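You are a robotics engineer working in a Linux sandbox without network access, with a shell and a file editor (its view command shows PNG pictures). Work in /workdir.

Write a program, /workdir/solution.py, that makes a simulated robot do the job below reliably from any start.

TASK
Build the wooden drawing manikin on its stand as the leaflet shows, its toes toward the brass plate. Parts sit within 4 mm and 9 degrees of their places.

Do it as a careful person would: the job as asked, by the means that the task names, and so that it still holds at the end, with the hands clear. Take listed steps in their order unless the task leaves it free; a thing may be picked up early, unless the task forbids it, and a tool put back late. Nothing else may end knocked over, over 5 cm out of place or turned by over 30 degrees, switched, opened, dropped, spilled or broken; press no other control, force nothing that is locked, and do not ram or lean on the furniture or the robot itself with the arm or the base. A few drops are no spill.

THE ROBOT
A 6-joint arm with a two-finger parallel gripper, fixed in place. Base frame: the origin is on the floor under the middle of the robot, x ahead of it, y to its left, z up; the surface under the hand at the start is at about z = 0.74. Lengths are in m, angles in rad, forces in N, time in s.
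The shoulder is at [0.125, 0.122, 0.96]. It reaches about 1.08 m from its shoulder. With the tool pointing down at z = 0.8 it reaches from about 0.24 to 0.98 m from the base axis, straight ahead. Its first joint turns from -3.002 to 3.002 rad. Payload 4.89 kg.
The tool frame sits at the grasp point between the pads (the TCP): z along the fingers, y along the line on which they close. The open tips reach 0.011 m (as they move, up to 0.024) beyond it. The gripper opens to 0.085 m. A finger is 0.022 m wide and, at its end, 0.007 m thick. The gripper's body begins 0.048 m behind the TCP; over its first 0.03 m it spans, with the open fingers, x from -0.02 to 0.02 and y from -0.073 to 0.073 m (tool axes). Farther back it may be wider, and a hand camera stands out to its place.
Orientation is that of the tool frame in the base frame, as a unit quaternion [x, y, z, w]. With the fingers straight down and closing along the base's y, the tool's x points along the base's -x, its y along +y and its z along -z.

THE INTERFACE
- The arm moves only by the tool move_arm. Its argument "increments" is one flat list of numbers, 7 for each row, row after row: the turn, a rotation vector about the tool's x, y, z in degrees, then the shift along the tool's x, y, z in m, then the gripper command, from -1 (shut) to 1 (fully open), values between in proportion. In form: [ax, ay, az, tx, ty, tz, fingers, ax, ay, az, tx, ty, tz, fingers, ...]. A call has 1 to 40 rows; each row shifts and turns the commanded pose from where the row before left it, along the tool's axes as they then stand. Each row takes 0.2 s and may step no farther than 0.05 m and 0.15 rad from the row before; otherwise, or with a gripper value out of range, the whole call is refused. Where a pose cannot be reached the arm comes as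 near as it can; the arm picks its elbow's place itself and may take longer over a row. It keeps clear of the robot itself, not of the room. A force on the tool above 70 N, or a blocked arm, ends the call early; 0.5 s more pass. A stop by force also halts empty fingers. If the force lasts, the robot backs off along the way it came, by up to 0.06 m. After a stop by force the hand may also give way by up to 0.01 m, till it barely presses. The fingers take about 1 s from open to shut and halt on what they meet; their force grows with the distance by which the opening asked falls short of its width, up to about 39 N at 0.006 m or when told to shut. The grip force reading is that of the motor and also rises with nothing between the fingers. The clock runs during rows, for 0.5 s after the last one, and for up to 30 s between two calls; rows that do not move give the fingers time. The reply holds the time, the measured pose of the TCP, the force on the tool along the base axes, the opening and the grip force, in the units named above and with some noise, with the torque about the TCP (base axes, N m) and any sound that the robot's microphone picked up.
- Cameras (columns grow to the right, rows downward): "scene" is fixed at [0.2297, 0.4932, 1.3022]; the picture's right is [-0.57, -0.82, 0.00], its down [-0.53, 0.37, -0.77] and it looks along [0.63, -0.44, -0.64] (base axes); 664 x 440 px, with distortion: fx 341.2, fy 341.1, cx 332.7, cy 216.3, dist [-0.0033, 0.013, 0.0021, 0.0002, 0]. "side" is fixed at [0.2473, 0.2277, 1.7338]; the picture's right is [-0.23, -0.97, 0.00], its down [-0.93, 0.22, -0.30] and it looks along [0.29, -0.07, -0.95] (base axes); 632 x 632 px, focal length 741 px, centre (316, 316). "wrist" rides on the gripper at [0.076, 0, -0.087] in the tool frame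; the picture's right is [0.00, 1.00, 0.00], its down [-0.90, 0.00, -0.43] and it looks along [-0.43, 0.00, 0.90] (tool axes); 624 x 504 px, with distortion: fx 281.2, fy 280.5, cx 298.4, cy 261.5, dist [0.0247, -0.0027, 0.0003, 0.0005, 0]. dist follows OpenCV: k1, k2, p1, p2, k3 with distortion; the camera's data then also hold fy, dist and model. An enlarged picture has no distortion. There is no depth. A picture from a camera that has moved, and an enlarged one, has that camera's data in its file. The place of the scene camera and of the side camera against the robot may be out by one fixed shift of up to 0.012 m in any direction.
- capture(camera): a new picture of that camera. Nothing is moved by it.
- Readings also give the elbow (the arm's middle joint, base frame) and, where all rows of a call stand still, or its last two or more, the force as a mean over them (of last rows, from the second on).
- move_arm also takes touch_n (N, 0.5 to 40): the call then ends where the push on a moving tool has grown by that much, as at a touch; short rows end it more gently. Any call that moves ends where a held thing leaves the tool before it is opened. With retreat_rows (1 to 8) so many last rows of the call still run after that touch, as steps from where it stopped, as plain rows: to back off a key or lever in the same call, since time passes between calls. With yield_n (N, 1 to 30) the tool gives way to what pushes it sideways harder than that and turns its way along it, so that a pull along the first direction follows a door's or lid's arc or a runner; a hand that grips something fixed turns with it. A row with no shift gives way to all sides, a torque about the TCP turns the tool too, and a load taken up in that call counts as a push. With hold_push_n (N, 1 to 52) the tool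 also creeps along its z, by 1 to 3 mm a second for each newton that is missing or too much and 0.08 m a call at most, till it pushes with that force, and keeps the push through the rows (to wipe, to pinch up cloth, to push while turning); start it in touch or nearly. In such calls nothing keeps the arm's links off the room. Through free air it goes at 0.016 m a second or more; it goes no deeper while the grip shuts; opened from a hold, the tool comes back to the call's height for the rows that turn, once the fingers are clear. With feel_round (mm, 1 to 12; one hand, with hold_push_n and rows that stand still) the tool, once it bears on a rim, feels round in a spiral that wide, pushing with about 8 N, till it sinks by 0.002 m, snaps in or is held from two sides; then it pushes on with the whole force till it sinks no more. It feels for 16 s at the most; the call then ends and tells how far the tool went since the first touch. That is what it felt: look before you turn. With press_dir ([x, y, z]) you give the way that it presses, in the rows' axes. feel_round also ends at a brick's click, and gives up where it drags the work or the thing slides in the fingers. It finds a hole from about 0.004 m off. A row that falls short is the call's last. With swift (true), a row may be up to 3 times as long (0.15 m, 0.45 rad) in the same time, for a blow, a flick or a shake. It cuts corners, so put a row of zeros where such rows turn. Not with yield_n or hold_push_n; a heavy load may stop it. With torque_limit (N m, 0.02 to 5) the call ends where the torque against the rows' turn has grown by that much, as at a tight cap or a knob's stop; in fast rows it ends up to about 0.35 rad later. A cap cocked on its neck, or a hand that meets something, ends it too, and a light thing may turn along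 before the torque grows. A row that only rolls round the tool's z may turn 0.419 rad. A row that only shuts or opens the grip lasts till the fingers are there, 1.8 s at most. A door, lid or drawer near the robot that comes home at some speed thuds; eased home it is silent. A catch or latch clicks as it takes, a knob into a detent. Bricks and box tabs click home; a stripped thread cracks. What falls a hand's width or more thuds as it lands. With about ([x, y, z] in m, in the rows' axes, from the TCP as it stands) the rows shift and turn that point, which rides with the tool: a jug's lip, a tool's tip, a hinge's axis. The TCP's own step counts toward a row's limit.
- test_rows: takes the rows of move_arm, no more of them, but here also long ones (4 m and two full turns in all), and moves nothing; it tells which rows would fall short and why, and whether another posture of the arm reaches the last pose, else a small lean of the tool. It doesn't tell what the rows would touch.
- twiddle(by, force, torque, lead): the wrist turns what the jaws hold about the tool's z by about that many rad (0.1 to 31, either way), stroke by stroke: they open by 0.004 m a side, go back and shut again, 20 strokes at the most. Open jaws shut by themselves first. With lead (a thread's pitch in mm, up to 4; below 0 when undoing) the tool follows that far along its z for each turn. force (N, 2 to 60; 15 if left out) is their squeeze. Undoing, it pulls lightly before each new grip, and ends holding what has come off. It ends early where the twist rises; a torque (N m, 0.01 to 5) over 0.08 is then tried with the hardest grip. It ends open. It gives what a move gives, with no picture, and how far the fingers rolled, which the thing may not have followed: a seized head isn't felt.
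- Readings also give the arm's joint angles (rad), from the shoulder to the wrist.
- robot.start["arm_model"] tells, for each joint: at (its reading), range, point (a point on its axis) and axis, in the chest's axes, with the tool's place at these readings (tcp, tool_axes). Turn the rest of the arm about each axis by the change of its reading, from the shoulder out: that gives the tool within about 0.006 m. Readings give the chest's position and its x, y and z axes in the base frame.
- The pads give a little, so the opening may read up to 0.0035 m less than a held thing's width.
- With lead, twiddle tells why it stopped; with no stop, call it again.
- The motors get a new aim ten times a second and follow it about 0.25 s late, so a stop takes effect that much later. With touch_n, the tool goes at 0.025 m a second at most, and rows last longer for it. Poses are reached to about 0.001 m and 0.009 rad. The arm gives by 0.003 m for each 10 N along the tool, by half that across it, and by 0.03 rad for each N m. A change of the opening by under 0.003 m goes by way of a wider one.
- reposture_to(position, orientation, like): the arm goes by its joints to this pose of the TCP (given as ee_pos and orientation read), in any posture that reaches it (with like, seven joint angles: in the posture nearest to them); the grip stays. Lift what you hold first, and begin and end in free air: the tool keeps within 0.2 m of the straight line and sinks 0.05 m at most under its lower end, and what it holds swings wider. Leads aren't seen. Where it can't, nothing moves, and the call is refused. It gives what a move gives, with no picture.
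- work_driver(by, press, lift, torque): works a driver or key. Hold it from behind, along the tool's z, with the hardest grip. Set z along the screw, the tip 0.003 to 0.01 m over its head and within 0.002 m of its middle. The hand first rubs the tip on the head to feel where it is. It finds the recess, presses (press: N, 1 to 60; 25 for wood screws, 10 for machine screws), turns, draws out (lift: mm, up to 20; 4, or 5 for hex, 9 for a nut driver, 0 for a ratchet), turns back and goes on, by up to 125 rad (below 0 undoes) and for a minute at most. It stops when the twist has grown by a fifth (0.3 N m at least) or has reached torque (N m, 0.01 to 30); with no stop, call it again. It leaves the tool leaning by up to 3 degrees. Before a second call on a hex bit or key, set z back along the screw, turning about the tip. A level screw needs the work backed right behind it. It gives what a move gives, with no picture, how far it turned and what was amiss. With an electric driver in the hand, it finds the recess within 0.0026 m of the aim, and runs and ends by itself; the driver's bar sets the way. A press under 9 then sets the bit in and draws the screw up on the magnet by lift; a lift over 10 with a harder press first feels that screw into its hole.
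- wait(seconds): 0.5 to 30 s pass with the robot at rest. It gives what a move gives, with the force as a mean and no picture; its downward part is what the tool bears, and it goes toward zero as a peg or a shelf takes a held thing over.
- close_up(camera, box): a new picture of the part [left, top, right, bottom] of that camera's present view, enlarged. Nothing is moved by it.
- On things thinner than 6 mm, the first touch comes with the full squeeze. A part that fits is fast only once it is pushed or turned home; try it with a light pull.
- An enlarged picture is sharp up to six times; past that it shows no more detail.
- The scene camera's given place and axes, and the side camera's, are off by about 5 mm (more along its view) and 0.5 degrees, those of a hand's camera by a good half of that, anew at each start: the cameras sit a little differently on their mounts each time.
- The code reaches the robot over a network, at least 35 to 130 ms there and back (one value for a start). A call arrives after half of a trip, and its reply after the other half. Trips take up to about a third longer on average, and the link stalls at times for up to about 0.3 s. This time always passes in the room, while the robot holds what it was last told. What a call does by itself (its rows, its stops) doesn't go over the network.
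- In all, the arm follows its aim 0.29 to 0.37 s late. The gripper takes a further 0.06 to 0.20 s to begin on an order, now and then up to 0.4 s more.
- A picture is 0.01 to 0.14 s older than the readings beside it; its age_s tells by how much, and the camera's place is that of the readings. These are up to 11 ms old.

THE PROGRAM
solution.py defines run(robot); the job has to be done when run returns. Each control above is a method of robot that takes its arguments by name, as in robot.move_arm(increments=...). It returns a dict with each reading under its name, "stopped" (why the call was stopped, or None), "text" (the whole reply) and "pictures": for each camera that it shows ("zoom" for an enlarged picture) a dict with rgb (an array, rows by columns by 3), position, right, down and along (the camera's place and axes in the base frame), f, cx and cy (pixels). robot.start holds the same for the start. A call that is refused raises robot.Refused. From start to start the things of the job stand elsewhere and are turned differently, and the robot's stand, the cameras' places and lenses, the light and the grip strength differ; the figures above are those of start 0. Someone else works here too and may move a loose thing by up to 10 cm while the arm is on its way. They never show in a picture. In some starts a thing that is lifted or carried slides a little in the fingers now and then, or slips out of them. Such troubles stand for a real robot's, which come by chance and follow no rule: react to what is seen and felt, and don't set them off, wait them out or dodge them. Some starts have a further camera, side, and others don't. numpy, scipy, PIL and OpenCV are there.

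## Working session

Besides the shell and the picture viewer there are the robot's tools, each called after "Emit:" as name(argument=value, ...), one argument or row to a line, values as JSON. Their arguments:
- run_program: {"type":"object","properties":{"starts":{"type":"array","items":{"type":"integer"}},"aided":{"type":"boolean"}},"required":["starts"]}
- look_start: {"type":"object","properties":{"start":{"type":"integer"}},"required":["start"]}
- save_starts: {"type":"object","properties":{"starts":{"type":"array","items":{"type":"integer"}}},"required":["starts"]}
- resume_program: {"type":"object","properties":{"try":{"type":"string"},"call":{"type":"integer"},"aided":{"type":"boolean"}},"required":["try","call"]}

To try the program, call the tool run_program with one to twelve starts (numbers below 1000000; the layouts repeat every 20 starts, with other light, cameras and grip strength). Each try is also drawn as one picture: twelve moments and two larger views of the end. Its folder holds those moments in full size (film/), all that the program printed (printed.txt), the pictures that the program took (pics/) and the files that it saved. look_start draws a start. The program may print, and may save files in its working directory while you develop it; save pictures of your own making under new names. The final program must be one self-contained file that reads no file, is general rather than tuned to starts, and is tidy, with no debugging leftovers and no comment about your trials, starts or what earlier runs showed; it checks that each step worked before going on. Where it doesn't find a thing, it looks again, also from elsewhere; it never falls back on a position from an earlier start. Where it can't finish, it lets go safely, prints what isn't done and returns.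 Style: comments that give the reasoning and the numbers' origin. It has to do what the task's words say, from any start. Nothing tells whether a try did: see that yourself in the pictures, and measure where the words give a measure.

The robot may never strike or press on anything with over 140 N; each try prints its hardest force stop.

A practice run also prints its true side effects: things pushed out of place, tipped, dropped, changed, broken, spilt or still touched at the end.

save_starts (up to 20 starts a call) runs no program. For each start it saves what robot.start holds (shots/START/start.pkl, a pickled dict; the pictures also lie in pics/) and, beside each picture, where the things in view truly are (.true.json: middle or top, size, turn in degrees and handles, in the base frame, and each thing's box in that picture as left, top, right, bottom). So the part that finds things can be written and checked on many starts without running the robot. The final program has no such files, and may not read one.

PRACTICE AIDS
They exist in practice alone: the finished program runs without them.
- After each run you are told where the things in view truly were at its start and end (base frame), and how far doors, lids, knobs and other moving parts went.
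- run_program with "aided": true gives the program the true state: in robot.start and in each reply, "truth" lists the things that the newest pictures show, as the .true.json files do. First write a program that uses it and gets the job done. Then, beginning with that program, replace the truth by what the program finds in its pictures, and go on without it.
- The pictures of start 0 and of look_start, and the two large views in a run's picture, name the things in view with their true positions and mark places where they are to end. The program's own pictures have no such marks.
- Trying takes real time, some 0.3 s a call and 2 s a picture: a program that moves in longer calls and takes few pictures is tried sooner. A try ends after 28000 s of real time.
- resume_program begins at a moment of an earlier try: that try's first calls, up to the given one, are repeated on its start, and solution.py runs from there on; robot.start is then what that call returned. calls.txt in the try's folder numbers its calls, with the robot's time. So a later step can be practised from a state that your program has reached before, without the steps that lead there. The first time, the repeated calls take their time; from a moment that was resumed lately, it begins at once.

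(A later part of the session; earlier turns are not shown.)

```bash
cd /workdir; cat src/c_arm.py src/d_shapes.py
```

```text
# ---------------------------------------------------------------- the arm and its camera

OPEN = 85.0


class View:
    """One undistorted picture of the wrist camera, with the tool's pose and opening as it was taken."""

    def __init__(self, picture, tool, gap):
        self.rgb, self.tool, self.gap = picture["rgb"], tool, gap
        self.f = picture["f"]
        self.centre = np.array([picture["cx"], picture["cy"]]) - 0.5   # pixel centres lie on whole numbers
        self.size = np.array(self.rgb.shape[1::-1])

    def without(self, cast):
        """Take a colour cast out."""
        self.rgb = np.clip(self.rgb / cast, 0, 255).round().astype(np.uint8)
        return self

    def pixels(self, points):
        """Where points, given in the camera's frame, lie in the picture."""
        return self.f * points[..., :2] / np.maximum(points[..., 2:], 1.0) + self.centre

    def rays(self, pixels):
        return np.c_[(pixels - self.centre) / self.f, np.ones(len(pixels))]


class Arm:
    """Turns lists of poses into the robot's rows, and keeps track of the pose that is commanded."""

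    # The arm stays within 1 mm and 0.009 rad of its aim, about evenly spread.
    SCATTER = np.diag([0.5 ** 2] * 3 + [0.004 ** 2] * 3)

    def __init__(self, robot):
        self.robot = robot
        self.kin = Kinematics(robot.start)
        self.note(robot.start)
        self.aim, self.aim_doubt, self.opening = self.pose, self.SCATTER, OPEN
        self.lens, self.cast = robot.start["pictures"]["wrist"], np.ones(3)
        axes = np.c_[self.lens["right"], self.lens["down"], self.lens["along"]]
        self.mount = inverse(self.pose) @ frame(Rotation.from_matrix(axes).as_matrix(),
                                                np.array(self.lens["position"]) * 1000)

    def note(self, reply):
        self.pose = frame(Rotation.from_quat(reply["orientation"]).as_matrix(), np.array(reply["ee_pos"]) * 1000)
        self.gap = reply["finger_gap"] * 1000
        self.force = np.array(reply.get("mean force", reply["force"]))

    def rows(self, poses):
        rows = []
        for before, pose in zip([self.aim] + poses, poses):
            step = inverse(before) @ pose
            rows += [*np.degrees(rotvec(step)), *step[:3, 3] / 1000, self.opening / OPEN * 2 - 1]
        return [float(value) for value in rows]

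    def allows(self, poses):
        """Whether the robot, which alone knows its own body and masts, can go through these poses."""
        sampled = poses[::-(len(poses) // 41 + 1)][::-1]
        return "fall short" not in self.robot.test_rows(increments=self.rows(sampled))["text"]

    def send(self, poses, **options):
        """One call of move_arm. Tells whether it ended at a touch; any other early end is trouble."""
        reply = self.robot.move_arm(increments=self.rows(poses), **options)
        self.note(reply)
        stopped = reply["stopped"] or next((key for key in reply if "out of reach" in key), None)
        if not stopped:
            back = inverse(poses[-1]) @ self.aim
            carry = np.kron(np.eye(2), back[:3, :3])
            carry[:3, 3:] = np.cross(back[:3, 3], back[:3, :3].T).T
            self.aim, self.aim_doubt = poses[-1], carry @ self.aim_doubt @ carry.T + 0.03 * self.SCATTER
        elif "as much as was asked" in stopped:
            # After a touch the aim lies on the rows' line, as far along as the tool got.
            way = unit(poses[-1][:3, 3] - self.aim[:3, 3] + 1e-9)
            self.aim = shift(*way * (way @ (self.pose[:3, 3] - self.aim[:3, 3]))) @ self.aim
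        else:
            self.aim, self.aim_doubt = self.pose, 4 * self.SCATTER
            raise Trouble(f"the arm did not arrive ({stopped})")
        return bool(stopped)

    def learn_aim(self):
        """Rows are steps from an aim that no reading gives, so a Kalman filter learns it from poses in free air."""
        miss = inverse(self.aim) @ self.pose
        gain = self.aim_doubt @ np.linalg.inv(self.aim_doubt + self.SCATTER)
        self.aim = self.aim @ twist(gain @ np.r_[miss[:3, 3], rotvec(miss)])
        self.aim_doubt = (np.eye(6) - gain) @ self.aim_doubt

    def follow(self, poses, **options):
        """Two still rows at the end make up for the arm's lag of 0.37 s. Tells whether it ended at a touch."""
        poses = poses + [poses[-1]] * 2
        return any(self.send(poses[first:first + 40], **options) for first in range(0, len(poses), 40))

    def travel(self, poses):
        """Go through free air."""
        self.follow(poses)
        self.learn_aim()

    def go(self, goal, step=20):
        self.travel(line(self.aim, goal, step))

    def feel(self, goal, force, step=4):
        """Go straight to goal, unless the push on the tool grows by force (N) first. Tells whether it touched."""
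        return self.follow(line(self.aim, goal, step), touch_n=force)

    def rest(self):
        """Stand still for the mean force, which is three times as steady as one reading."""
        self.note(self.robot.wait(seconds=0.5))

    def fingers(self, opening):
        """A row that only works the fingers lasts till they are there."""
        self.opening = min(opening, OPEN)
        self.send([self.aim])

    def picture(self, box=None):
        height, width = self.lens["rgb"].shape[:2]
        reply = self.robot.close_up(camera="wrist", box=[int(v) for v in box or (0, 0, width, height)])
        return View(reply["pictures"]["zoom"], self.pose, self.gap).without(self.cast)

# ---------------------------------------------------------------- the shapes of the kit
# The sizes were measured from enlarged pictures, to about 0.1 mm. A part's origin is the mouth of its
# socket, its z is up as it sits in the manikin, its x runs from shoulder to shoulder, the toes point to -y.

class Piece:
    """A convex piece of a thing. Edges are looked for only between pieces of different colour."""

    def __init__(self, points, colour):
        self.points, self.colour = np.asarray(points, float), colour
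        self.hull = ConvexHull(self.points)
        _, distinct = np.unique(np.round(self.hull.equations, 4), axis=0, return_index=True)
        self.planes = self.hull.equations[distinct]
        self.middle = (self.points.min(0) + self.points.max(0)) / 2
        self.radius = np.linalg.norm(self.points - self.middle, axis=1).max()

    def entry(self, origin, rays):
        """How far along each ray it is entered; infinite for a miss."""
        slope = rays @ self.planes[:, :3].T
        reach = -(self.planes[:, :3] @ origin + self.planes[:, 3]) / np.where(slope == 0, 1e-12, slope)
        enter = np.where(slope < 0, reach, -np.inf).max(1)
        leave = np.where(slope >= 0, reach, np.inf).min(1)
        return np.where((enter < leave) & (enter > 0), enter, np.inf)

    def skin(self, spacing):
        """Points all over its surface, about spacing apart."""
        points = []
        for corners in self.points[self.hull.simplices]:
            count = int(np.ceil(1.5 * np.linalg.norm(corners - np.roll(corners, 1, 0), axis=1).max() / spacing))
            i, j = np.triu_indices(count + 1)
            points.append(np.c_[i, j - i, count - j] / count @ corners)
        points = np.vstack([self.points] + points)
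        return points[np.unique(np.floor(points / spacing), axis=0, return_index=True)[1]]


class Shape:
    def __init__(self, pieces, spacing=2.5):
        self.pieces = pieces
        self.corners = np.vstack([piece.points for piece in pieces])
        self.cloud = np.vstack([piece.skin(spacing) for piece in pieces])
        self.low, self.high = self.corners.min(0), self.corners.max(0)
        self.middle, self.radius = (self.low + self.high) / 2, np.linalg.norm(self.high - self.low) / 2
        volumes = [piece.hull.volume for piece in pieces]
        self.mass_centre = np.average([piece.points.mean(0) for piece in pieces], axis=0, weights=volumes)


def turned(rings, colour="wood", at=np.eye(4), sides=32, squareness=2.0):
    """A piece through rings (z, radius) or (z, half width, half depth)."""
    angle = np.arange(sides) * 2 * np.pi / sides
    c, s = np.cos(angle), np.sin(angle)
    scale = (abs(c) ** squareness + abs(s) ** squareness) ** (-1 / squareness)
    points = [np.c_[ring[1] * c * scale, ring[-1] * s * scale, np.full(sides, ring[0])] for ring in rings]
    return Piece(moved(at, np.vstack(points)), colour)


def block(rings, colour="wood", at=np.eye(4)):
    """A piece through rectangles (z, half width, half depth)."""
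    return Piece(moved(at, [(i * x, j * y, z) for z, x, y in rings for i in (1, -1) for j in (1, -1)]), colour)


def peg(z, x=0):
    return turned([(z - 1, 3), (z + 8.2, 3), (z + 10, 1.6)], at=shift(x, 0, 0), sides=16)


def slot(z):
    return block([(z - 0.1, 2.25, 5.25), (z + 0.02, 2.25, 5.25)], "hole")


def sideways(z):
    return shift(0, 0, z) @ about("y", 90)


def stand_shape():
    pieces = [turned([(0, 70), (16, 70), (20, 65)], "dark", shift(0, -6, 0), sides=48),
              block([(20, 19.7, 5.7), (20.6, 19.7, 5.7)], "brass", shift(0, -56, 0)),
              block([(20, 2, 5), (229, 2, 5), (233, 0.6, 3)], "steel")]
    for x in (-16, 16):
        pieces += [block([(20, 4, 6), (24, 4, 6), (26, 3.3, 5.3)], at=shift(x, -19, 0)),
                   turned([(20, 3), (48, 3), (50, 1.6)], "steel", shift(x, 0, 0), sides=16)]
    return Shape(pieces, 3.0)


def chest_shape():
    pieces = [turned([(0, 18.9, 12.1), (13.9, 24.2, 14.2), (33.1, 28.7, 16.65), (39.2, 28.8, 16.95),
                      (46.2, 25.3, 15)], squareness=2.6),
              turned([(46, 6.7), (57.15, 6.7)]), peg(57.15)]
    for side in (-1, 1):
        pieces += [turned([(23.3, 4.3), (26, 8.4), (29.7, 10.36), (34.07, 10.96)], at=shift(42 * side, 0, 0)),
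                   block([(32, 4, 2.77), (42.6, 4, 2.77), (44.1, 3, 1.77)], at=shift(42 * side, 0, 0)),
                   turned([(25 * side, 4.5), (35 * side, 4.5)], at=sideways(29.2), sides=16)]
    return Shape(pieces)


LEAFLET_LEAN = np.tan(np.radians(30))   # its origin is the middle of its foot, and it leans back toward +y
SOLE = [(4.8, 11.8), (8.8, 6.9), (10.8, -27.1), (5.75, -34.9)]
SHAPES = {
    "stand": stand_shape(),
    "foot": Shape([Piece([(side * x, y, z) for x, y in SOLE for side in (1, -1) for z in (0, 11.7)], "wood"),
                   turned([(11, 6), (13.5, 8), (16.4, 8.5), (18.9, 8.06), (20, 7.05)]),
                   turned([(19.9, 3.2), (20.02, 3.2)], "hole", sides=16)]),
    "shin": Shape([turned([(0, 7.3), (3, 7.5), (33.4, 9.7), (44.3, 9.2), (46.1, 7.1)]),
                   turned([(46, 6.3), (49, 8.76), (52.5, 9.83), (56.1, 9.15), (58, 7.6)]), peg(58)]),
    "thigh": Shape([turned([(0, 9.27), (3.2, 9.98), (38.1, 12.36), (46.2, 11.25), (48.3, 8.7)]),
                    turned([(48.2, 7.5), (51.35, 10.08), (54.4, 11.02), (58.3, 10), (60, 8.14)], "dark"), peg(60)]),
    "pelvis": Shape([turned([(0, 28.1, 14.7), (2.8, 28.7, 16.06), (11.2, 28.95, 16.1), (24, 25.2, 14),
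                             (28, 19.7, 10.9)], squareness=2.6), slot(28)]),
    "waist ball": Shape([turned([(0, 9.6), (3.7, 12.1), (9, 13.2), (14, 12.15), (18, 9.5)]), slot(18)]),
    "chest": chest_shape(),
    "head": Shape([turned([(0, 7.17), (4.5, 10.26), (12.4, 12.8), (21.85, 14.3), (30, 13.45), (36, 10.54),
                           (39.2, 6), (40, 2.5)])]),
    "upper arm": Shape([turned([(0, 10.5), (2.7, 10.96), (8.2, 10.4), (11.95, 8.4), (13.7, 6.35), (15.66, 1.64)]),
                        turned([(8, 5.8), (16, 7.5), (36, 7.5), (47, 5.64)], at=sideways(7.62), sides=24),
                        turned([(0, 5.1), (3.1, 7.5), (8.4, 8.33), (14.57, 6.6)], at=shift(52, 0, 0)),
                        peg(14.57, 52)]),
    "forearm": Shape([turned([(0, 6.9), (2, 7.06), (13.9, 7.43), (33.8, 5.83), (35.9, 3.93)]),
                      turned([(35.8, 3.3), (38.3, 5.25), (40.8, 3.65)]),
                      turned([(40.8, 4.2, 2.8), (45.7, 7.8, 3.7), (52.7, 8.5, 3.7), (60.9, 7, 2.9), (65, 3, 1.06)],
                             sides=24)]),
    "rack": Shape([block([(0, 90, 60), (12, 90, 60)], "blue")], 4.0),
    "leaflet": Shape([Piece([(x, y, z) for x in (-210, 210) for y, z in ((0, 0), (265 * LEAFLET_LEAN, 265), (195, 0))],
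                            "paper")], 12.0),
}


EITHER_WAY, ROUND = (0, 180), range(0, 360, 15)
# The turns about its own z after which a part looks and fits the same.
ALIKE = {"foot": [0], "shin": ROUND, "thigh": ROUND, "pelvis": EITHER_WAY, "waist ball": EITHER_WAY,
         "chest": EITHER_WAY, "head": ROUND, "upper arm": [0], "forearm": EITHER_WAY}


class Thing:
    """A shape at a pose in the base frame."""

    def __init__(self, kind, pose):
        self.kind, self.shape, self.pose = kind, SHAPES[kind], pose

    @property
    def middle(self):
        return moved(self.pose, self.shape.middle)

    @property
    def corners(self):
        return moved(self.pose, self.shape.corners)


def fingertip(gap):
    """How far the tips reach beyond the TCP: the fingers swing on links 57.5 mm long, from 11 mm when open."""
    return np.sqrt(57.5 ** 2 - (gap / 2 - 5.5) ** 2) - 33


def hand_boxes(gap):
    """The hand as boxes (low corner, high corner) in the tool frame, for its half at y > 0."""
    tip, pad = fingertip(gap), gap / 2
    return np.array([[(-11, pad, tip - 38), (11, pad + 7.5, tip)],                  # pad
                     [(-11, pad + 5, tip - 38), (11, pad + 13, tip - 8)],           # back of the finger
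                     [(-14, pad + 1, tip - 55), (14, pad + 31, tip - 36)],          # knuckle
                     [(-20, pad / 2 + 3, -70), (20, pad + 16, tip - 48)],           # inner link
                     [(-14, pad, -95), (14, 56 + 0.4 * pad, tip - 55)],             # outer link
                     [(-20, -1, -95), (20, 40, -48)],                               # palm
                     [(-38, -1, -175), (38, 42, -78)],                              # body
                     [(-56, -1, -128), (-30, 20, -78)],                             # box on its back
                     [(30, -1, -140), (102, 20, -80)]])                             # camera and bracket


@functools.cache
def finger_pieces(gap):
    """What of the hand its own camera can see, a little oversize."""
    pieces = []
    for low, high in hand_boxes(gap)[:6] + np.array([[-1], [1]]):
        corners = np.array(list(itertools.product(*zip(low, high))))
        pieces += [Piece(corners * [1, side, 1], "hand") for side in (1, -1)]
    return pieces
```

```bash
cd /workdir; cat src/e_fit.py
```

```text
# ---------------------------------------------------------------- fitting shapes to pictures

def first_hit(pieces, origin, rays):
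    """Which of the (piece, pose) each ray meets first; -1 for none."""
    nearest, which = np.full(len(rays), np.inf), np.full(len(rays), -1)
    rays = rays / np.linalg.norm(rays, axis=1, keepdims=True)
    for index, (piece, pose) in enumerate(pieces):
        offset = moved(pose, piece.middle) - origin
        near = np.flatnonzero(offset @ offset - (rays @ offset) ** 2 < piece.radius ** 2)
        if len(near):
            reach = piece.entry(moved(inverse(pose), origin), rays[near] @ pose[:3, :3])
            closer = reach < nearest[near]
            nearest[near[closer]], which[near[closer]] = reach[closer], index
    return which


def posed(things):
    return [(piece, thing.pose) for thing in things for piece in thing.shape.pieces]


def silhouette(view, camera, pieces):
    mask = np.zeros(view.rgb.shape[:2], np.uint8)
    for piece, pose in pieces:
        points = moved(inverse(camera) @ pose, piece.points)
        if points[:, 2].max() > 15:
            corners = np.clip(view.pixels(points), -3e4, 3e4).round().astype(np.int32)
            cv2.fillConvexPoly(mask, cv2.convexHull(corners), 1)
    return mask


def outline(view, camera, own, others, spacing):
    """Points on the visible edges of the pieces in own: in the base frame, in the picture, normals, colours."""
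    found = []
    for index, (piece, pose) in enumerate(own):
        points = moved(inverse(camera) @ pose, piece.points)
        if points[:, 2].min() < 15:
            continue
        pixels = view.pixels(points)
        ring = cv2.convexHull(pixels.astype(np.float32), returnPoints=False)[:, 0]
        sides = np.roll(pixels[ring], -1, 0) - pixels[ring]
        lengths = np.linalg.norm(sides, axis=1)
        ends = np.cumsum(lengths)
        along = np.arange(spacing / 2, ends[-1], spacing)
        side = np.searchsorted(ends, along)
        share = (1 - (ends[side] - along) / lengths[side])[:, None]
        a, b = points[ring[side]], points[np.roll(ring, -1)[side]]
        share = share / b[:, 2:] / ((1 - share) / a[:, 2:] + share / b[:, 2:])   # perspective
        spots = a + share * (b - a)
        at = view.pixels(spots)
        normals = sides[side, ::-1] * [1, -1] / lengths[side, None]
        normals *= np.sign(((at - pixels[ring].mean(0)) * normals).sum(1))[:, None]
        inside = np.all((at > 4) & (at < view.size - 5), axis=1)
        found.append((spots[inside], at[inside], normals[inside], np.full(inside.sum(), index)))
    if not found:
        return np.zeros((0, 3)), np.zeros((0, 2)), np.zeros((0, 2)), []
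    spots, at, normals, index = map(np.concatenate, zip(*found))
    pieces = own + others + [(piece, view.tool) for piece in finger_pieces(round(view.gap))]
    probes = np.vstack([at - 1.5 * normals, at + 2.5 * normals])
    within, beyond = np.split(first_hit(pieces, camera[:3, 3], view.rays(probes) @ camera[:3, :3].T), 2)
    colours = np.array([piece.colour for piece, _ in pieces] + ["none"])
    seen = (within == index) & (colours[beyond] != colours[index]) & (colours[beyond] != "hand")
    return moved(camera, spots[seen]), at[seen], normals[seen], colours[index[seen]]


def tones(rgb):
    """Yellowness, redness and brightness. Pale wood is yellow by 20 to 35 in light or shade; the rest by about 0."""
    return rgb @ np.array([[-0.6, 1, 1 / 3], [1.6, -1, 1 / 3], [-1, 0, 1 / 3]], np.float32)


# How much it speaks for a colour's edge that its inside is yellower, redder, brighter; or less so than its outside.
# This keeps an outline off the rim of the shadow next to it, which is the sharper edge in brightness alone.
EDGE_SIGNS = {"wood": (1, 0, 0.12, 0, 0, 0.02), "brass": (1, 0, 0.12, 0, 0, 0.02), "dark": (0, 1, 0.02, 0.5, 0, 0.04),
              "hole": (0, 0, 0.03, 0.3, 0, 0.3), "steel": (0, 0, 0.15, 0.5, 0.5, 0.15),
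              "blue": (0, 0, 0.02, 0.3, 1, 0.1)}


def edges_across(view, at, normals, colours, reach):
    """The four clearest edges within reach pixels along each normal: their offsets, and their strengths (0 to 1)."""
    blur = max(0.8, reach / 10)
    picture = cv2.GaussianBlur(view.rgb.astype(np.float32), (0, 0), blur)
    step = 0.6 * blur
    offsets = np.arange(-int(reach / step) - 3, int(reach / step) + 4) * step
    colour = 0
    for aside in (-1.5, 0, 1.5):   # three lines side by side quieten the grain of wood and sensor
        scan = (at + aside * blur * normals[:, ::-1] * [1, -1])[:, None] + offsets[:, None] * normals[:, None]
        colour = colour + cv2.remap(picture, scan.astype(np.float32), None, cv2.INTER_LINEAR,
                                    borderMode=cv2.BORDER_REPLICATE) / 3
    slope = np.linalg.norm(colour[:, 2:] - colour[:, :-2], axis=2)
    inward = tones(colour[:, :-4] - colour[:, 4:])
    signs = np.array([EDGE_SIGNS[name] for name in colours])
    change = (np.maximum(np.dstack([inward, -inward]), 0) * signs[:, None]).sum(2)
    before, here, after = slope[:, :-2], slope[:, 1:-1], slope[:, 2:]
    change = np.where((here > before) & (here >= after), change, 0)
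    place = offsets[2:-2] + step * np.clip((before - after) / 2 / np.minimum(before - 2 * here + after, -1e-6), -1, 1)
    best = np.argsort(-change, axis=1)[:, :4]
    change = np.take_along_axis(change, best, 1)
    strength = change ** 2 / (change ** 2 + 3 ** 2) * change / np.maximum(change[:, :1], 1e-6)
    return np.take_along_axis(place, best, 1), strength


class Fit:
    """Moves a rigid group of things, and if asked the camera's mount, till their edges lie on those in the views.

    freedom is how far the group may be off (x, y, z in mm, then turns about them in degrees), in the axes and
    about the origin of pivot; doubt is how far its edges may be off, in mm. The outcome: change (to be put before
    the things' poses), mount, match (the share of the expected edge that is found in its place), worst (that
    share in the view that agrees least) and points (how many points of the edge were in view).
    """

    def __init__(self, things, others, views, mount, pivot, freedom, doubt, mount_freedom=(0, 0)):
        self.things, self.others, self.views = things, posed(others), views
        self.pivot, self.given_mount = pivot, mount
        # Each view may be off sideways by 0.15 mm (the readings' rounding), its edges by 0.4 px (glare, blur).
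        self.scale = np.r_[freedom[:3], np.radians(freedom[3:]), [mount_freedom[0]] * 3,
                           [np.radians(mount_freedom[1])] * 3, [0.15, 0.15, 0.4] * len(views)]
        self.state = np.zeros(len(self.scale))
        while True:
            self.round(doubt)
            if doubt < 0.3:
                break
            doubt /= 2

    @property
    def change(self):
        return self.pivot @ twist((self.state * self.scale)[:6]) @ inverse(self.pivot)

    @property
    def mount(self):
        return self.given_mount @ twist((self.state * self.scale)[6:12])

    def measure(self, number, doubt):
        """For one view: the edges near the outline, and how the outline moves with the state."""
        view, values = self.views[number], self.state * self.scale
        column = 12 + 3 * number
        camera = view.tool @ self.mount @ shift(*values[column:column + 2], 0)
        own = [(piece, self.change @ pose) for piece, pose in posed(self.things)]
        spots, at, normals, colours = outline(view, camera, own, self.others, 5)
        if len(at) < 5:
            return None
        local = moved(inverse(camera), spots)
        zoom = view.f / local[:, 2]
        pull = zoom[:, None] * np.c_[normals, -(normals * local[:, :2]).sum(1) / local[:, 2]]
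        pivot = self.change @ self.pivot
        turned_pull = pull @ camera[:3, :3].T @ self.pivot[:3, :3]
        slope = np.zeros((len(at), len(values)))
        slope[:, :6] = np.c_[turned_pull, np.cross((spots - pivot[:3, 3]) @ self.pivot[:3, :3], turned_pull)]
        slope[:, 6:12] = -np.c_[pull, np.cross(local, pull)]
        slope[:, column:column + 3] = np.c_[-pull[:, :2], np.ones(len(at))]
        reach = max(3.0, 1.6 * doubt * np.median(zoom))
        offsets, strength = edges_across(view, at + values[column + 2] * normals, normals, colours, reach)
        # The shapes are good to 0.1 mm, an edge to 0.5 px; no view counts for more than 40 independent points.
        noise = np.hypot(0.5, 0.1 * zoom)
        return slope * self.scale, offsets, strength, np.full(len(at), reach), noise, \
            np.full(len(at), min(1, 40 / len(at)))

    def round(self, doubt):
        measured = [m for m in (self.measure(number, doubt) for number in range(len(self.views))) if m]
        self.match, self.worst, self.points = 0.0, 0.0, 0
        if not measured:
            return
        slope, offsets, strength, reach, noise, share = map(np.concatenate, zip(*measured))
        step = np.zeros(len(self.state))
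        for narrowing in (0.6, 0.6, 0.45, 0.45, 0.3, 0.3, 0.2, 0.2):
            # Each point is drawn to its edges by how near and how clear they are; one with none has no say.
            width = np.maximum(narrowing * reach, noise)
            miss = offsets - (slope @ step)[:, None]
            draw = strength * np.exp(-0.5 * (miss / width[:, None]) ** 2)
            total = draw.sum(1) + 1e-9
            weight = share * total / (total + 0.15) / np.maximum(noise, width / 2) ** 2
            normal = slope.T @ (slope * weight[:, None]) + np.eye(len(step))
            step = np.linalg.solve(normal, slope.T @ (weight * (draw * offsets).sum(1) / total) - self.state)
        self.state = self.state + step
        miss = np.abs(offsets - (slope @ step)[:, None])
        found = ((miss < 2 * noise[:, None]) & (strength > 0.2)).any(1)
        self.match, self.points = np.average(found, weights=share), len(found)
        self.worst = min(part.mean() for part in np.split(found, np.cumsum([len(m[0]) for m in measured])[:-1]))


def sharp_edges(view):
    """A map that is 0 off thin edges. On them it is a complex number with twice their angle, so that an edge
    stays the same where light and dark swap, and with a size near 1 for a step of over 5 % in brightness."""
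    picture = cv2.GaussianBlur(view.rgb.astype(np.float32), (0, 0), 1.6)
    square = ((cv2.Sobel(picture, -1, 1, 0) + 1j * cv2.Sobel(picture, -1, 0, 1)) ** 2).mean(2)
    steep, angle = np.sqrt(np.abs(square)), np.angle(square) / 2
    rows, columns = np.indices(steep.shape, np.float32)

    def beside(step):
        return np.maximum(*[cv2.remap(steep, columns + s * np.cos(angle), rows + s * np.sin(angle), cv2.INTER_LINEAR)
                            for s in (-step, step)])

    # Soft shading is as steep 4 px aside. At this blur, Sobel gives twice the height of a step.
    rise = (steep - beside(4)) / 2 / (picture.mean(2) + 25)
    return np.where((steep >= beside(1)) & (rise > 0.025), np.exp(2j * angle) * rise ** 2 / (rise ** 2 + 0.05 ** 2), 0)


def grid(*spans):
    return np.array(list(itertools.product(*[np.linspace(*span) for span in spans])))


def motions(shifts, turns, centre):
    """Poses that turn about centre by rotation vectors in degrees, and then shift."""
    poses = np.tile(np.eye(4), (len(turns), 1, 1))
    poses[:, :3, :3] = Rotation.from_rotvec(np.radians(turns)).as_matrix()
    poses[:, :3, 3] = shifts
    return shift(*centre) @ poses @ shift(*np.negative(centre))


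# Round parts can also roll between the pads, which shows only in their peg or slot:
# (the centre of that roll, its axes, the height above which the part isn't round about them).
ROLLS = {"upper arm": ((26, 0, 7.62), (1, 0, 0), 14.3), "waist ball": ((0, 0, 9), (1, 1, 1), 17.5)}


class Likeness:
    """The sharp edges of a part as it lies in the fingers, as points in the tool frame. A later picture is held
    against these rather than against the shape, whose fit from one close picture may be 2 mm off along the view."""

    def __init__(self, view, mount, thing, grip):
        self.mount, self.grip, self.rolls = mount, grip, ROLLS.get(thing.kind)
        self.distance = np.linalg.norm(moved(grip, thing.shape.middle) - mount[:3, 3])
        part = [(piece, grip) for piece in thing.shape.pieces]
        hand = [(piece, np.eye(4)) for piece in finger_pieces(round(view.gap))]
        margin = int(0.8 * view.f / self.distance) + 1   # the outline may lie 0.8 mm outside the expected one
        edges = sharp_edges(view) * cv2.dilate(silhouette(view, mount, part), np.ones((2 * margin - 1, 1)))
        rows, columns = np.nonzero(edges)
        at, marks = np.c_[columns, rows], edges[rows, columns]

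        def depths(pieces, down=0):
            rays = view.rays(at + (0, down)) @ mount[:3, :3].T
            return np.min([piece.entry(moved(inverse(pose), mount[:3, 3]), rays @ pose[:3, :3])
                           for piece, pose in pieces], axis=0)

        depth, fingers = depths(part), depths(hand)
        depth = np.where(np.isinf(depth) & np.isinf(fingers), np.minimum(depths(part, margin), depths(part, -margin)), depth)
        points = moved(mount, view.rays(at) * np.minimum(depth, 1e4)[:, None]).astype(np.float32)

        def some(weights):
            total = np.cumsum(weights * (depth < fingers) * np.abs(marks))
            chosen = np.searchsorted(total, np.linspace(0.001, 0.999, 300) * total[-1]) if total.any() else []
            return points[chosen], marks[chosen] / np.abs(marks[chosen])

        # The pads let it slide only up and down the picture, so edges that run across count most.
        self.points, self.marks = some(1 + 3 * np.sin(np.angle(marks) / 2) ** 2)
        self.top = some(moved(inverse(grip), points)[:, 2] > self.rolls[2])[0] if self.rolls else []

    def lookup(self, view, picture, blur, points, poses):
        """What picture holds within about blur (mm) of the points, for each of the poses that move them."""
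        blur *= view.f / self.distance
        field = cv2.GaussianBlur(picture.astype(np.float32), (0, 0), blur) * blur * 4
        poses = (inverse(self.mount) @ poses).astype(np.float32)
        at = view.pixels(points @ poses[:, :3, :3].transpose(0, 2, 1) + poses[:, None, :3, 3])
        return cv2.remap(field, at.astype(np.float32), None, cv2.INTER_LINEAR)

    def slide(self, view, edges):
        """The motion along the pads that the part has made since, in the tool frame; None if clearly none."""
        down = unit(-view.tool[2, :3] * (1, 0, 1))

        def best(blur, values):
            """Of rows of (down, level, swing about the middle of the pads)."""
            poses = motions(values[:, :2] @ [down, np.cross(down, (0, 1, 0))], values[:, 2:] * (0, 1, 0), (0, 0, 5))
            found = self.lookup(view, np.dstack([edges.real, edges.imag]), blur, self.points, poses)
            scores = np.clip(found[..., 0] * self.marks.real + found[..., 1] * self.marks.imag, 0, 1).mean(1)
            # Where the picture leaves it open, the likelier motion is the one that gravity would give.
            scores -= np.abs(values) @ (0.002, 0.012, 0.005)
            return scores.max(), values[scores.argmax()], poses[scores.argmax()]

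        score, rough, _ = best(0.4, grid((-6, 18, 41), (-8, 8, 17), (-24, 24, 17)))
        if score < best(0.4, np.zeros((1, 3)))[0] + 0.08:
            return None
        return best(0.15, rough + grid((-1.2, 1.2, 13), (-1.5, 1.5, 13), (-3, 3, 13)))[2]

    def roll(self, view, edges, grip):
        """The roll, in the part's own frame, that it has made on top of having slid to grip; None if clearly none."""
        centre, axes, _ = self.rolls
        top = moved(inverse(self.grip), self.top).astype(np.float32)

        def best(blur, turns):
            poses = motions(0, turns, centre)
            scores = np.minimum(self.lookup(view, np.abs(edges), blur, top, grip @ poses), 1).mean(1)
            scores -= 0.003 * np.linalg.norm(turns, axis=1)
            return scores.max(), turns[scores.argmax()], poses[scores.argmax()]

        score, rough, _ = best(0.3, grid(*[(-36, 36, 25) if axis else (0, 0, 1) for axis in axes]))
        if score < best(0.3, np.zeros((1, 3)))[0] + 0.08:
            return None
        return best(0.15, rough + grid(*[(-3, 3, 9) if axis else (0, 0, 1) for axis in axes]))[2]

    def new_grip(self, view):
        """The part's pose in the tool frame if it has moved in the fingers, else None."""
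        edges = sharp_edges(view)
        slide = self.slide(view, edges) if len(self.points) else None
        grip = self.grip if slide is None else slide @ self.grip
        roll = self.roll(view, edges, grip) if len(self.top) else None
        if roll is not None:
            return grip @ roll
        return None if slide is None else grip
```

```bash
cd /workdir; cat src/f_plan.py src/g_find.py
```

```text
# ---------------------------------------------------------------- keeping clear of things

FAR = 30.0          # clearances are worked out only up to this
CARRY_HEIGHT = 80   # on its way the hand stays this far over the table: over the tallest loose part, wherever it is
CARRY_STEP = 20     # for each row of 0.2 s with a part in the fingers
CUBE = np.array(list(itertools.product((-1, 1), repeat=3)))


def box_distance(points, boxes):
    """The least distance from any of the points to any of the boxes (low corner, high corner)."""
    points = points[np.all((points > boxes[:, 0].min(0) - FAR) & (points < boxes[:, 1].max(0) + FAR), axis=1)]
    if not len(points):
        return FAR
    outside = np.maximum(np.maximum(boxes[:, :1] - points, points - boxes[:, 1:]), 0)
    return min(FAR, np.sqrt((outside ** 2).sum(2).min()))


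def segment_distance(points, a, b):
    share = np.clip((points - a) @ (b - a) / ((b - a) @ (b - a)), 0, 1)
    return np.linalg.norm(points - a - share[..., None] * (b - a), axis=-1)


def box_corners(boxes):
    return (boxes.mean(1)[:, None] + CUBE * (boxes[:, 1:] - boxes[:, :1]) / 2).reshape(-1, 3)


def hand_corners(tool, gap, load=None):
    """The corners of the boxes round the hand and its load, in the base frame."""
    half = box_corners(hand_boxes(gap))
    return moved(tool, np.vstack([half, half * (1, -1, 1)] + ([moved(load.grip, box_corners(load.box))] if load else [])))


def hand_bottom(tool, gap, load=None):
    return hand_corners(tool, gap, load)[:, 2].min()


class Load:
    """A part in the fingers: grip is its pose in the tool frame."""

    def __init__(self, thing, grip, gap):
        self.thing, self.grip, self.gap = thing, grip, gap
        self.likeness = None
        self.box = np.array([[thing.shape.low, thing.shape.high]])


class Room:
    """What is known to stand on the table, and ways for the arm between those things."""

    def __init__(self, kin):
        self.kin = kin
        self.table = 740.0   # as the robot's description gives it, till the stand has been measured
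        self.things = []
        self.built = []      # of these, the stand and what is on it
        self.stand = self.rack = self.leaflet = None

    def clearance(self, tool, gap, load=None, but=None, going_up=False):
        """The room left round arm, hand and load; negative out of reach. With going_up, what is lower doesn't count."""
        q = self.kin.joints(tool)
        if q is None:
            return -1.0
        links, boxes, bottom = self.kin.chain(q)[1], hand_boxes(gap), hand_bottom(tool, gap)
        # The robot keeps hand and wrist about 200 mm from its own column, and would fall short of such a pose.
        column = moved(tool, [(0, 0, 0), (100, 0, -100), (0, 0, -self.kin.hand)]) - self.kin.chest[:3, 3]
        if np.hypot(column[:, 0], column[:, 1]).min() < 215 or bottom < self.table + 0.5:
            return -1.0
        least = FAR
        if self.leaflet:
            # The wall may be right behind the leaflet's prop, and need not be quite parallel to it.
            ends = [moved(tool, (60, 0, -110))] + [end for link in links[2:] for end in link[:2]]
            least = min(least, 170 - 45 - moved(inverse(self.leaflet.pose), ends)[:, 1].max())
        for thing in self.things:
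            if thing is but or (load and thing is load.thing):
                continue
            middle, reach = thing.middle, thing.shape.radius + FAR
            near_links = [link for link in links if segment_distance(middle, *link[:2]) < reach + link[2]]
            if not near_links and np.linalg.norm(middle - moved(tool, (0, 0, -60))) > reach + 135:
                continue
            cloud = moved(thing.pose, thing.shape.cloud)
            if going_up:
                cloud = cloud[cloud[:, 2] > bottom - 0.8]
            if not len(cloud):
                continue
            points = moved(inverse(tool), cloud)
            if load:
                least = min(least, box_distance(moved(inverse(load.grip), points), load.box))
            points[:, 1] = np.abs(points[:, 1])
            least = min(least, box_distance(points, boxes))
            for a, b, radius in near_links:
                least = min(least, segment_distance(cloud[::3], a, b).min() - radius - 10)
        return least

    def keeps_off(self, tool, gap):
        """Whether the hand would be clear of the stand even if someone had shifted it by 100 mm."""
        points = hand_corners(tool, gap) - self.stand.pose[:3, 3]
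        built = np.vstack([thing.corners for thing in self.built]) - self.stand.pose[:3, 3]
        built = built[built[:, 2] > points[:, 2].min() - 15]
        if not len(built):
            return True
        points = points[points[:, 2] < built[:, 2].max() + 15]
        return np.hypot(points[:, 0], points[:, 1]).min() > np.hypot(built[:, 0], built[:, 1]).max() + 115

    def passable(self, tool, gap, load=None):
        return hand_bottom(tool, gap, load) > self.table + CARRY_HEIGHT - 5 and self.clearance(tool, gap, load) > 18

    def way_out(self, corners, gap, load, step):
        """The poses through corners, of which the first may be close to things and the last is in open space; or None.
        A pause at each corner keeps the lagging arm from cutting it."""
        least = np.clip(self.clearance(corners[0], gap, load, going_up=True) - 1.5, -0.5, 12)
        poses = [corners[0]]
        if not self.passable(corners[-1], gap, load):
            return None
        for a, b in zip(corners, corners[1:]):
            if apart(a, b)[0] > 1:
                leg = line(a, b, step)
                if any(self.clearance(pose, gap, load, going_up=b[2, 3] > a[2, 3] - 1) <= least for pose in leg):
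                    return None
                poses += leg + [b] * 2
        return poses

    def exits(self, pose, top, gap):
        """Ways for the empty hand from pose to open space at the height top: straight up, or first a little away
        from the stand; and then as far from the stand as is needed."""
        away = unit((moved(pose, (0, 0, -80)) - self.stand.pose[:3, 3]) * (1, 1, 0) + 1e-6)
        inward = unit((self.kin.chest[:3, 3] - pose[:3, 3]) * (1, 1, 0))
        for aside in (pose, shift(*away * 60) @ pose):
            # Far out, the arm gets higher only by drawing in.
            lifts = [shift(*inward * distance + (0, 0, max(0, top - pose[2, 3]))) @ aside for distance in range(0, 200, 20)]
            raised = next((lift for lift in lifts if self.kin.joints(lift) is not None), pose)
            outs = [shift(*away * distance) @ raised for distance in range(0, 240, 30)]
            outside = next((out for out in outs if self.keeps_off(out, gap)), None)
            way = outside is not None and self.way_out([pose, aside, raised, outside], gap, None, 45)
            if way:
                yield way

    def swings(self, a, b):
        """Ways from a to b: one swing of the joints, or two that go wider round the robot's column."""
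        direct = self.kin.swing(a, b, 45)
        if direct:
            yield direct
            middle = direct[len(direct) // 2]
            middle = shift(*unit((middle[:3, 3] - self.kin.chest[:3, 3]) * (1, 1, 0)) * 130) @ middle
            halves = self.kin.swing(a, middle, 45), self.kin.swing(middle, b, 45)
            if all(halves):
                yield halves[0] + halves[1]

    def routes(self, start, goal, gaps):
        """Clear ways for the empty hand, the lowest first. Each is two lists of poses: through open space, and in
        to the goal. gaps are the fingers' openings for the two."""
        for top in np.arange(min(start[2, 3], goal[2, 3]), self.table + 560, 35):
            outs = list(self.exits(start, top, gaps[0]))
            ins = list(self.exits(goal, top, gaps[1])) if outs else []
            for out, back in itertools.product(outs, ins):
                for across in self.swings(out[-1], back[-1]):
                    if all(self.keeps_off(pose, gaps[0]) and self.passable(pose, gaps[0]) for pose in across):
                        yield out[1:] + across, back[-2::-1]

    def glide(self, a, b, via, load):
        """Clear poses that take the load level and straight from a over the points via to b; or None.
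        The hand turns as in a swing of the joints."""
        qa, qb, middle = self.kin.joints(a), self.kin.joints(b), moved(load.grip, load.thing.shape.middle)
        corners = np.array([moved(a, middle)[:2], *via, moved(b, middle)[:2]])
        lengths = np.r_[0, np.cumsum(np.linalg.norm(np.diff(corners, axis=0), axis=1))]
        count = max(len(self.kin.swing(a, b, 45)), int(lengths[-1] / CARRY_STEP) + 1)
        bottom, poses = hand_bottom(a, load.gap, load), [a]
        for share in np.arange(1, count + 1) / count:
            turn = frame(self.kin.chain(qa + (qb - qa) * share)[0][:3, :3])
            place = [np.interp(share * lengths[-1], lengths, values) for values in corners.T] - moved(turn, middle)[:2]
            pose = shift(*place, bottom - hand_bottom(turn, load.gap, load)) @ turn
            if not self.passable(pose, load.gap, load) or np.abs(self.kin.joints(pose) - self.kin.joints(poses[-1])).max() > 0.5:
                return None
            poses += line(poses[-1], pose, 1.5 * CARRY_STEP)
        return poses[1:]

    def carries(self, start, goal, load):
        """Clear ways with a part in the fingers, as routes gives them. A part that falls from high up or near the
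        table's front edge ends on the floor, so those come first that are low, short and not in front of the stand."""
        gap, stand = load.gap, self.stand.pose[:2, 3]
        front = -self.leaflet.pose[:2, 1]
        around = [moved(about("z", angle), (1, 0, 0))[:2] for angle in range(0, 360, 30)]
        offsets = [np.zeros(2)] + [way * distance for distance in (50, 100, 160) for way in around]
        vias = [[]] + [[stand + way * distance] for distance in (90, 130, 180) for way in around]
        bottoms = [hand_bottom(pose, gap, load) for pose in (start, goal)]

        def corners(end, top, offset):
            """From the start (0) or the goal (1): up and then aside, or aside and then down."""
            pose, rise = (start, goal)[end], top - bottoms[end]
            return [pose, shift(0, 0, rise) @ pose if rise > 30 else shift(*offset, 0) @ pose, shift(*offset, rise) @ pose]

        @functools.cache
        def way_out(end, top, index):
            return self.way_out(corners(end, top, offsets[index]), gap, load, CARRY_STEP)

        def risk(points):
            points = np.array(points)
            weights = points[:, 2] - self.table + 2 * np.maximum(0, (points[:, :2] - stand) @ front)
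            return np.linalg.norm(np.diff(points, axis=0), axis=1) @ (weights[1:] + weights[:-1])

        plans = []
        for top in [self.table + CARRY_HEIGHT + more for more in (0, 40, 100, 170, 240, 320)] + bottoms:
            out = next(filter(None, (way_out(0, top, index) for index in range(len(offsets)))), None)
            for index, offset in enumerate(offsets if out else []):
                last = [pose[:3, 3] for pose in corners(1, top, offset)[::-1]]
                plans += [(risk([start[:3, 3], out[-1][:3, 3], *[(*point, last[0][2]) for point in via], *last]),
                           out, top, index, via) for via in vias]
        for _, out, top, index, via in sorted(plans, key=lambda plan: plan[0]):
            back = way_out(1, top, index)
            across = back and self.glide(out[-1], back[-1], via, load)
            if across:
                yield out[1:] + across, back[-2::-1]


# ---------------------------------------------------------------- choosing a grip

ANY = range(0, 180, 15)
# Where a part may be gripped: (the point between the pads, its width there, headings of the closing line, a cost).
# Flat or long faces come first, as they turn a part square to the pads and keep it from tipping.
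GRIP_SITES = {
    "foot": [((0, -11.55, 7), 46.7, [90], 0), ((0, -22, 7), 21.6, [0], 25)],
    "shin": [((0, 0, 43), 19.6, ANY, 0)],
    "thigh": [((0, 0, 36), 24.7, ANY, 0)],
    "pelvis": [((0, 0, 9), 32.2, [90], 0), ((0, 0, 9), 57.9, [0], 40)],
    "waist ball": [((0, 0, 9), 26.4, [90], 0), ((0, 0, 9), 26.4, ANY, 20)],
    "chest": [((0, 0, 35), 33.9, [90], 0), ((0, 0, 54), 13.4, [0], 90)],
    "head": [((0, 0, 22), 28.6, ANY, 0)],
    "upper arm": [((26, 0, 7.6), 15, [90], 0), ((0, 0, 6), 21.9, [75, 90, 105], 30), ((24.7, 0, 7), 71.3, [0], 70)],
    "forearm": [((0, 0, 15), 14.9, [90], 0), ((0, 0, 15), 14.9, [60, 75, 105, 120], 10), ((0, 0, 12), 14.9, ANY, 40)],
}
PITCHES = sorted({*range(-180, 180, 10), *range(-135, 180, 90), -35, 35})
# Where on the pads (x, z in the tool frame) the site may lie, the best first.
PAD_SPOTS = sorted(itertools.product((0, -3, 3, -6, 6, -8, 8), np.arange(6, 22, 1.5)),
                   key=lambda spot: np.hypot(2 * spot[0], spot[1] - 5))
TIP_CLEARANCE = 1.8   # of the fingertips over what a part stands on: the arm's 1 mm of error, and some to spare


class Grip:
    """A way to hold a part: tool is the TCP's pose in the part's frame."""

    def __init__(self, tool, width, cost):
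        self.tool, self.width, self.cost = tool, width, cost


def grips(thing):
    """All the grips that suit a part as it lies, whatever stands around it."""
    shape, pose = thing.shape, thing.pose
    ground, up = moved(pose, shape.corners)[:, 2].min(), pose[2, :3]
    for site, width, headings, cost in GRIP_SITES[thing.kind]:
        boxes = hand_boxes(width + 2)
        for heading, side, pitch in itertools.product(headings, (0, 180), PITCHES):
            turn = pointing(heading + 90 + side, pitch)
            slant = lean_of(pose @ turn @ about("x", 180))
            if slant > 52 or abs(up @ turn[:3, 1]) > 0.2:
                continue
            # The pads' middle, 5 mm beyond the TCP, holds best. Near the table only their lower corner gets to the site.
            lift = ground + TIP_CLEARANCE - hand_bottom(pose @ shift(*site) @ turn, width - 2)
            for x, z in PAD_SPOTS:
                if z > fingertip(width) - 3 or up @ turn[:3, :3] @ (x, 0, z) > -lift:
                    continue
                tool = shift(*site) @ turn @ shift(-x, 0, -z)
                points = moved(inverse(tool), shape.cloud)
                points[:, 1] = np.abs(points[:, 1])
                if box_distance(points, boxes[:3]) > 0.2 and box_distance(points, boxes[3:]) > 2.5:
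                    yield Grip(tool, width, cost + 0.015 * slant ** 2 + 0.1 * x ** 2)
                    break


def crowding(clearance):
    """The cost of little room: 2 mm is the least that the arm's error allows, 12 mm is as good as free."""
    return 100 * np.exp(-clearance / 3.5) if clearance > 2 else np.inf


# ---------------------------------------------------------------- finding things in pictures

def shades(view):
    """Yellowness and redness as shares of the brightness, so that a shadow changes neither; and the brightness."""
    yellow, red, bright = cv2.split(tones(cv2.GaussianBlur(view.rgb.astype(np.float32), (0, 0), 1)))
    return yellow / (bright + 20), red / (bright + 20), bright


def on_plane(view, camera, pixel, height):
    ray = camera[:3, :3] @ view.rays(np.array([pixel]))[0]
    return camera[:3, 3] + ray * (height - camera[2, 3]) / min(ray[2], -1e-6)


def sample(view, camera, picture, points):
    """What picture, made from view, holds at an array of points (rows, columns, 3); 0 outside it."""
    at = view.pixels(moved(inverse(camera), points)).astype(np.float32)
    return cv2.remap(picture.astype(np.float32), at, None, cv2.INTER_LINEAR)


def level_grid(middle, half, step):
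    x, y = np.meshgrid(*[np.arange(-half, half + step, step)] * 2)
    return np.dstack([x, y, 0 * x]) + middle


def hidden(view, camera, things):
    """Where the fingers and these things are in the picture."""
    return silhouette(view, camera, posed(things) + [(piece, view.tool) for piece in finger_pieces(round(view.gap))])


def spot_stand(views, mount, table):
    """The middle of the stand's disc, the only dark red one of that size, or None."""
    radius = np.linalg.norm(level_grid((0, 0, 0), 96, 3), axis=2)
    disc, ring = radius < 69, (radius > 72) & (radius < 90)
    kernel = (disc / disc.sum() - ring / ring.sum()).astype(np.float32)
    found = []
    for view in views:
        camera = view.tool @ mount
        yellow, red, _ = shades(view)
        grid = level_grid((*camera[:2, 3], table + 18), 600, 3)
        score = cv2.filter2D(sample(view, camera, red - yellow > 0.2, grid), -1, kernel)
        found.append((score.max(), grid.reshape(-1, 3)[score.argmax()]))
    best, middle = max(found, key=lambda peak: peak[0], default=(0, None))
    if best < 0.45:   # plate, rod, gloss and what is built on it hide up to half of it
        return None
    return np.mean([peak for score, peak in found if score > 0.85 * best and np.linalg.norm(peak - middle) < 30], 0)


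def stand_pose(views, mount, middle, table):
    """The stand's rough pose: turned so that its plate, yellow or glaring white, covers what is least red."""
    plate = level_grid((0, -50, 0), 16, 2)[6:11]
    yaws, scores = np.arange(0, 360, 3), 0
    for view in views:
        yellow, red, _ = shades(view)
        points = np.array([moved(upright(middle, yaw), plate + (0, 0, 2)).reshape(-1, 3) for yaw in yaws])
        scores = scores + np.minimum(sample(view, view.tool @ mount, yellow - red, points), -0.1).mean(1)
    return upright((*middle[:2], table), yaws[np.argmax(scores)]) @ shift(0, 6, 0)


def table_colour(views, mount, middle):
    """The colour round the stand. The table is grey, so this tells the camera's cast."""
    angle = np.linspace(0, 2 * np.pi, 200)
    ring = np.array([np.c_[np.cos(angle), np.sin(angle), 0 * angle] * radius for radius in (85, 95, 105)]) + middle
    colours = np.vstack([sample(view, view.tool @ mount, view.rgb, ring).reshape(-1, 3) for view in views])
    colours = colours[(colours.min(1) > 70) & (colours.max(1) < 235)]
    return np.median(colours / colours.mean(1, keepdims=True), axis=0) if len(colours) else np.ones(3)


def triangulated(views, mount):
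    """Points in space, from the features that pairs of views share."""
    sift, matcher, found, points = cv2.SIFT_create(contrastThreshold=0.02), cv2.BFMatcher(), [], [np.zeros((0, 3))]
    for view in views:
        camera = view.tool @ mount
        keys, marks = sift.detectAndCompute(cv2.cvtColor(view.rgb, cv2.COLOR_RGB2GRAY), 1 - hidden(view, camera, []))
        if len(keys) > 1:
            rays = view.rays(np.array([key.pt for key in keys])) @ camera[:3, :3].T
            found.append((camera[:3, 3], rays / np.linalg.norm(rays, axis=1, keepdims=True), marks))
    for (a, rays_a, marks_a), (b, rays_b, marks_b) in itertools.combinations(found, 2):
        pairs = np.array([(m.queryIdx, m.trainIdx) for m, n in matcher.knnMatch(marks_a, marks_b, k=2)
                          if m.distance < 0.85 * n.distance]).reshape(-1, 2).astype(int)
        u, v = rays_a[pairs[:, 0]], rays_b[pairs[:, 1]]
        cosine = (u * v).sum(1)
        on_u = a + u * ((u @ (b - a) - cosine * (v @ (b - a))) / (1 - cosine ** 2 + 1e-9))[:, None]
        on_v = b + v * np.maximum(((on_u - b) * v).sum(1), 0)[:, None]
        # The rays must meet within what 0.4 degrees of error in the mount allow, at an angle of 8 degrees or more.
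        points.append(on_u[(np.linalg.norm(on_u - on_v, axis=1) < 5) & (cosine < 0.99)])
    return np.vstack(points)


def spot_leaflet(views, mount, stand):
    """The pose of the leaflet behind the stand, a leaning sheet full of print; and how much of its width was seen."""
    points = triangulated(views, mount) - stand
    points = points[(points[:, 2] > 15) & (points[:, 2] < 280) & (np.linalg.norm(points[:, :2], axis=1) < 700)]
    best = np.zeros(len(points), bool), 0
    # Its front faces the robot's side, and the stand is in front of it.
    for yaw in np.degrees(np.arctan2(stand[1], stand[0])) - 90 + np.arange(-70, 70):
        along, back, up = moved(about("z", -yaw), points).T
        foot = back - LEAFLET_LEAN * up
        for at in range(80, 600, 4):
            on = (abs(foot - at) < 8) & (abs(along) < 550)
            if on.sum() > best[0].sum():
                best = on, yaw
    on, yaw = best
    if on.sum() < 15 or np.ptp(points[on, 2]) < 60:
        return None, 0
    along, back, up = moved(about("z", -yaw), points[on]).T
    middle = max(along, key=lambda x: (abs(along - x) < 200).sum())
    ends = np.percentile(along[abs(along - middle) < 300], [1, 99])
    return upright(stand, yaw) @ shift(ends.mean(), np.median(back - LEAFLET_LEAN * up), 0), ends[1] - ends[0]


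def spot_rack(view, camera, table):
    """The pose of the rack, a blue board of 180 x 120 mm, or None."""
    yellow, red, _ = shades(view)
    grid = level_grid((*camera[:2, 3], table + 10), 500, 2)
    # Yellowness plus 1.6 times redness is red less blue.
    blue = (sample(view, camera, yellow + 1.6 * red < -0.11, grid) > 0.5).astype(np.uint8)
    blue = cv2.morphologyEx(cv2.morphologyEx(blue, cv2.MORPH_OPEN, np.ones((3, 3))), cv2.MORPH_CLOSE, np.ones((9, 9)))
    for contour in cv2.findContours(blue, cv2.RETR_EXTERNAL, cv2.CHAIN_APPROX_SIMPLE)[0]:
        (x, y), (a, b), angle = cv2.minAreaRect(contour * 2)
        if abs(max(a, b) - 180) < 15 and abs(min(a, b) - 120) < 15 and cv2.contourArea(contour * 2) > 0.6 * a * b:
            return upright((*grid[0, 0, :2] + (x, y), table), angle + 90 * (a < b))
    return None


def wood_mask(view, zoom, stand=0):
    """Where wood shows, at zoom pixels to the mm; within the mask stand, which is dark wood itself, only pale wood."""
    yellow, red, bright = shades(view)
    dark = red - yellow > 0.2
    # The paint specks on table and rack are yellow too, but greenish.
    pale = (yellow > 0.075) & (red > -0.02) & ~dark
    # A flat top in full light glares cream or white: it is brighter than all that is more than 35 mm wide round it.
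    glare = (cv2.morphologyEx(bright, cv2.MORPH_TOPHAT, np.ones((int(35 * zoom),) * 2)) > 14) \
        & ((bright > 225) | (bright > 180) & (yellow > 0.035) & (red > -0.04))
    wood = (pale | glare | dark & (stand == 0)).astype(np.uint8)
    return cv2.morphologyEx(cv2.morphologyEx(wood, cv2.MORPH_OPEN, np.ones((3, 3))), cv2.MORPH_CLOSE, np.ones((3, 3)))


def centroid(mask):
    moments = cv2.moments(mask)
    return np.array([moments["m10"], moments["m01"]]) / max(moments["m00"], 1e-9)


# The ways in which a part can lie: which of its axes is then roughly up. Its first is the way that it sits.
LYING = {"foot": ["+z", "+x", "-x", "-z"], "shin": ["+z", "+y"], "thigh": ["+z", "+y"], "pelvis": ["+z", "+y", "-z"],
         "waist ball": ["+z", "+y", "+x"], "chest": ["+z", "+y"], "head": ["+z", "+y"],
         "upper arm": ["+z", "+y", "-y"], "forearm": ["+z", "+y"]}


@functools.cache
def rests(kind):
    """The poses in which a part lies still on the plane z = 0, its centre of mass over the origin."""
    shape, poses = SHAPES[kind], []
    corners = shape.corners - shape.mass_centre
    for sign, axis in LYING[kind]:
        up = np.eye(3)["xyz".index(axis)] * (1 if sign == "+" else -1)
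        pose = frame(Rotation.align_vectors([[0, 0, 1]], [up])[0].as_matrix())
        for _ in range(100):   # tip it by half degrees for as long as that lowers it
            pose = max([pose] + [about(tip, angle) @ pose for tip in "xy" for angle in (-0.5, 0.5)],
                       key=lambda tipped: moved(tipped, corners)[:, 2].min())
        poses.append(shift(0, 0, -moved(pose, corners)[:, 2].min()) @ pose @ shift(*-shape.mass_centre))
    return poses


def overlap(view, camera, thing, patch, covered):
    mask = silhouette(view, camera, posed([thing])) & ~covered
    return cv2.countNonZero(mask & patch) / cv2.countNonZero(mask | patch)


def guesses(view, camera, patch, covered, kinds, ground):
    """The parts that the mask patch may be, lying at the height ground."""
    middle, area, found = centroid(patch), cv2.countNonZero(patch), []
    for kind in kinds:
        for rest in rests(kind):
            height = ground + moved(rest, SHAPES[kind].mass_centre)[2]
            spot, turned_ways = on_plane(view, camera, middle, height), []
            for yaw in range(0, 360 // len(ALIKE[kind]) if lean_of(rest) < 5 else 360, 10):
                thing = Thing(kind, upright((*spot[:2], ground), yaw) @ rest)
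                mask = silhouette(view, camera, posed([thing])) & ~covered
                if not 0.45 < cv2.countNonZero(mask) / area < 2.2:
                    break
                thing.pose = shift(*spot - on_plane(view, camera, centroid(mask), height)) @ thing.pose
                turned_ways.append((overlap(view, camera, thing, patch, covered), yaw, thing))
            kept = []
            for share, yaw, thing in sorted(turned_ways, key=lambda way: -way[0]):
                if all(abs(wrapped(yaw - other)) > 25 and share > better - 0.06 for better, other, _ in kept):
                    kept.append((share, yaw, thing))
            found += kept
    best = max([0.75] + [share for share, _, _ in found])
    return [thing for share, _, thing in found if share > best - 0.15]


def presence(view, camera, thing, things):
    """The share of a part's silhouette that is wood in the picture; 1 where too little of it is in view to tell."""
    at = view.pixels(moved(inverse(camera), thing.corners))
    if at.min() < 0 or np.any(at.max(0) >= view.size):
        return 1.0
    mask = silhouette(view, camera, posed([thing]))
    free = mask & ~hidden(view, camera, [other for other in things if other is not thing and other.kind != "rack"])
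    if cv2.countNonZero(free) < 0.6 * cv2.countNonZero(mask):
        return 1.0
    wood = wood_mask(view, view.f / np.linalg.norm(thing.middle - camera[:3, 3]))
    return cv2.countNonZero(free & wood) / cv2.countNonZero(free)
```

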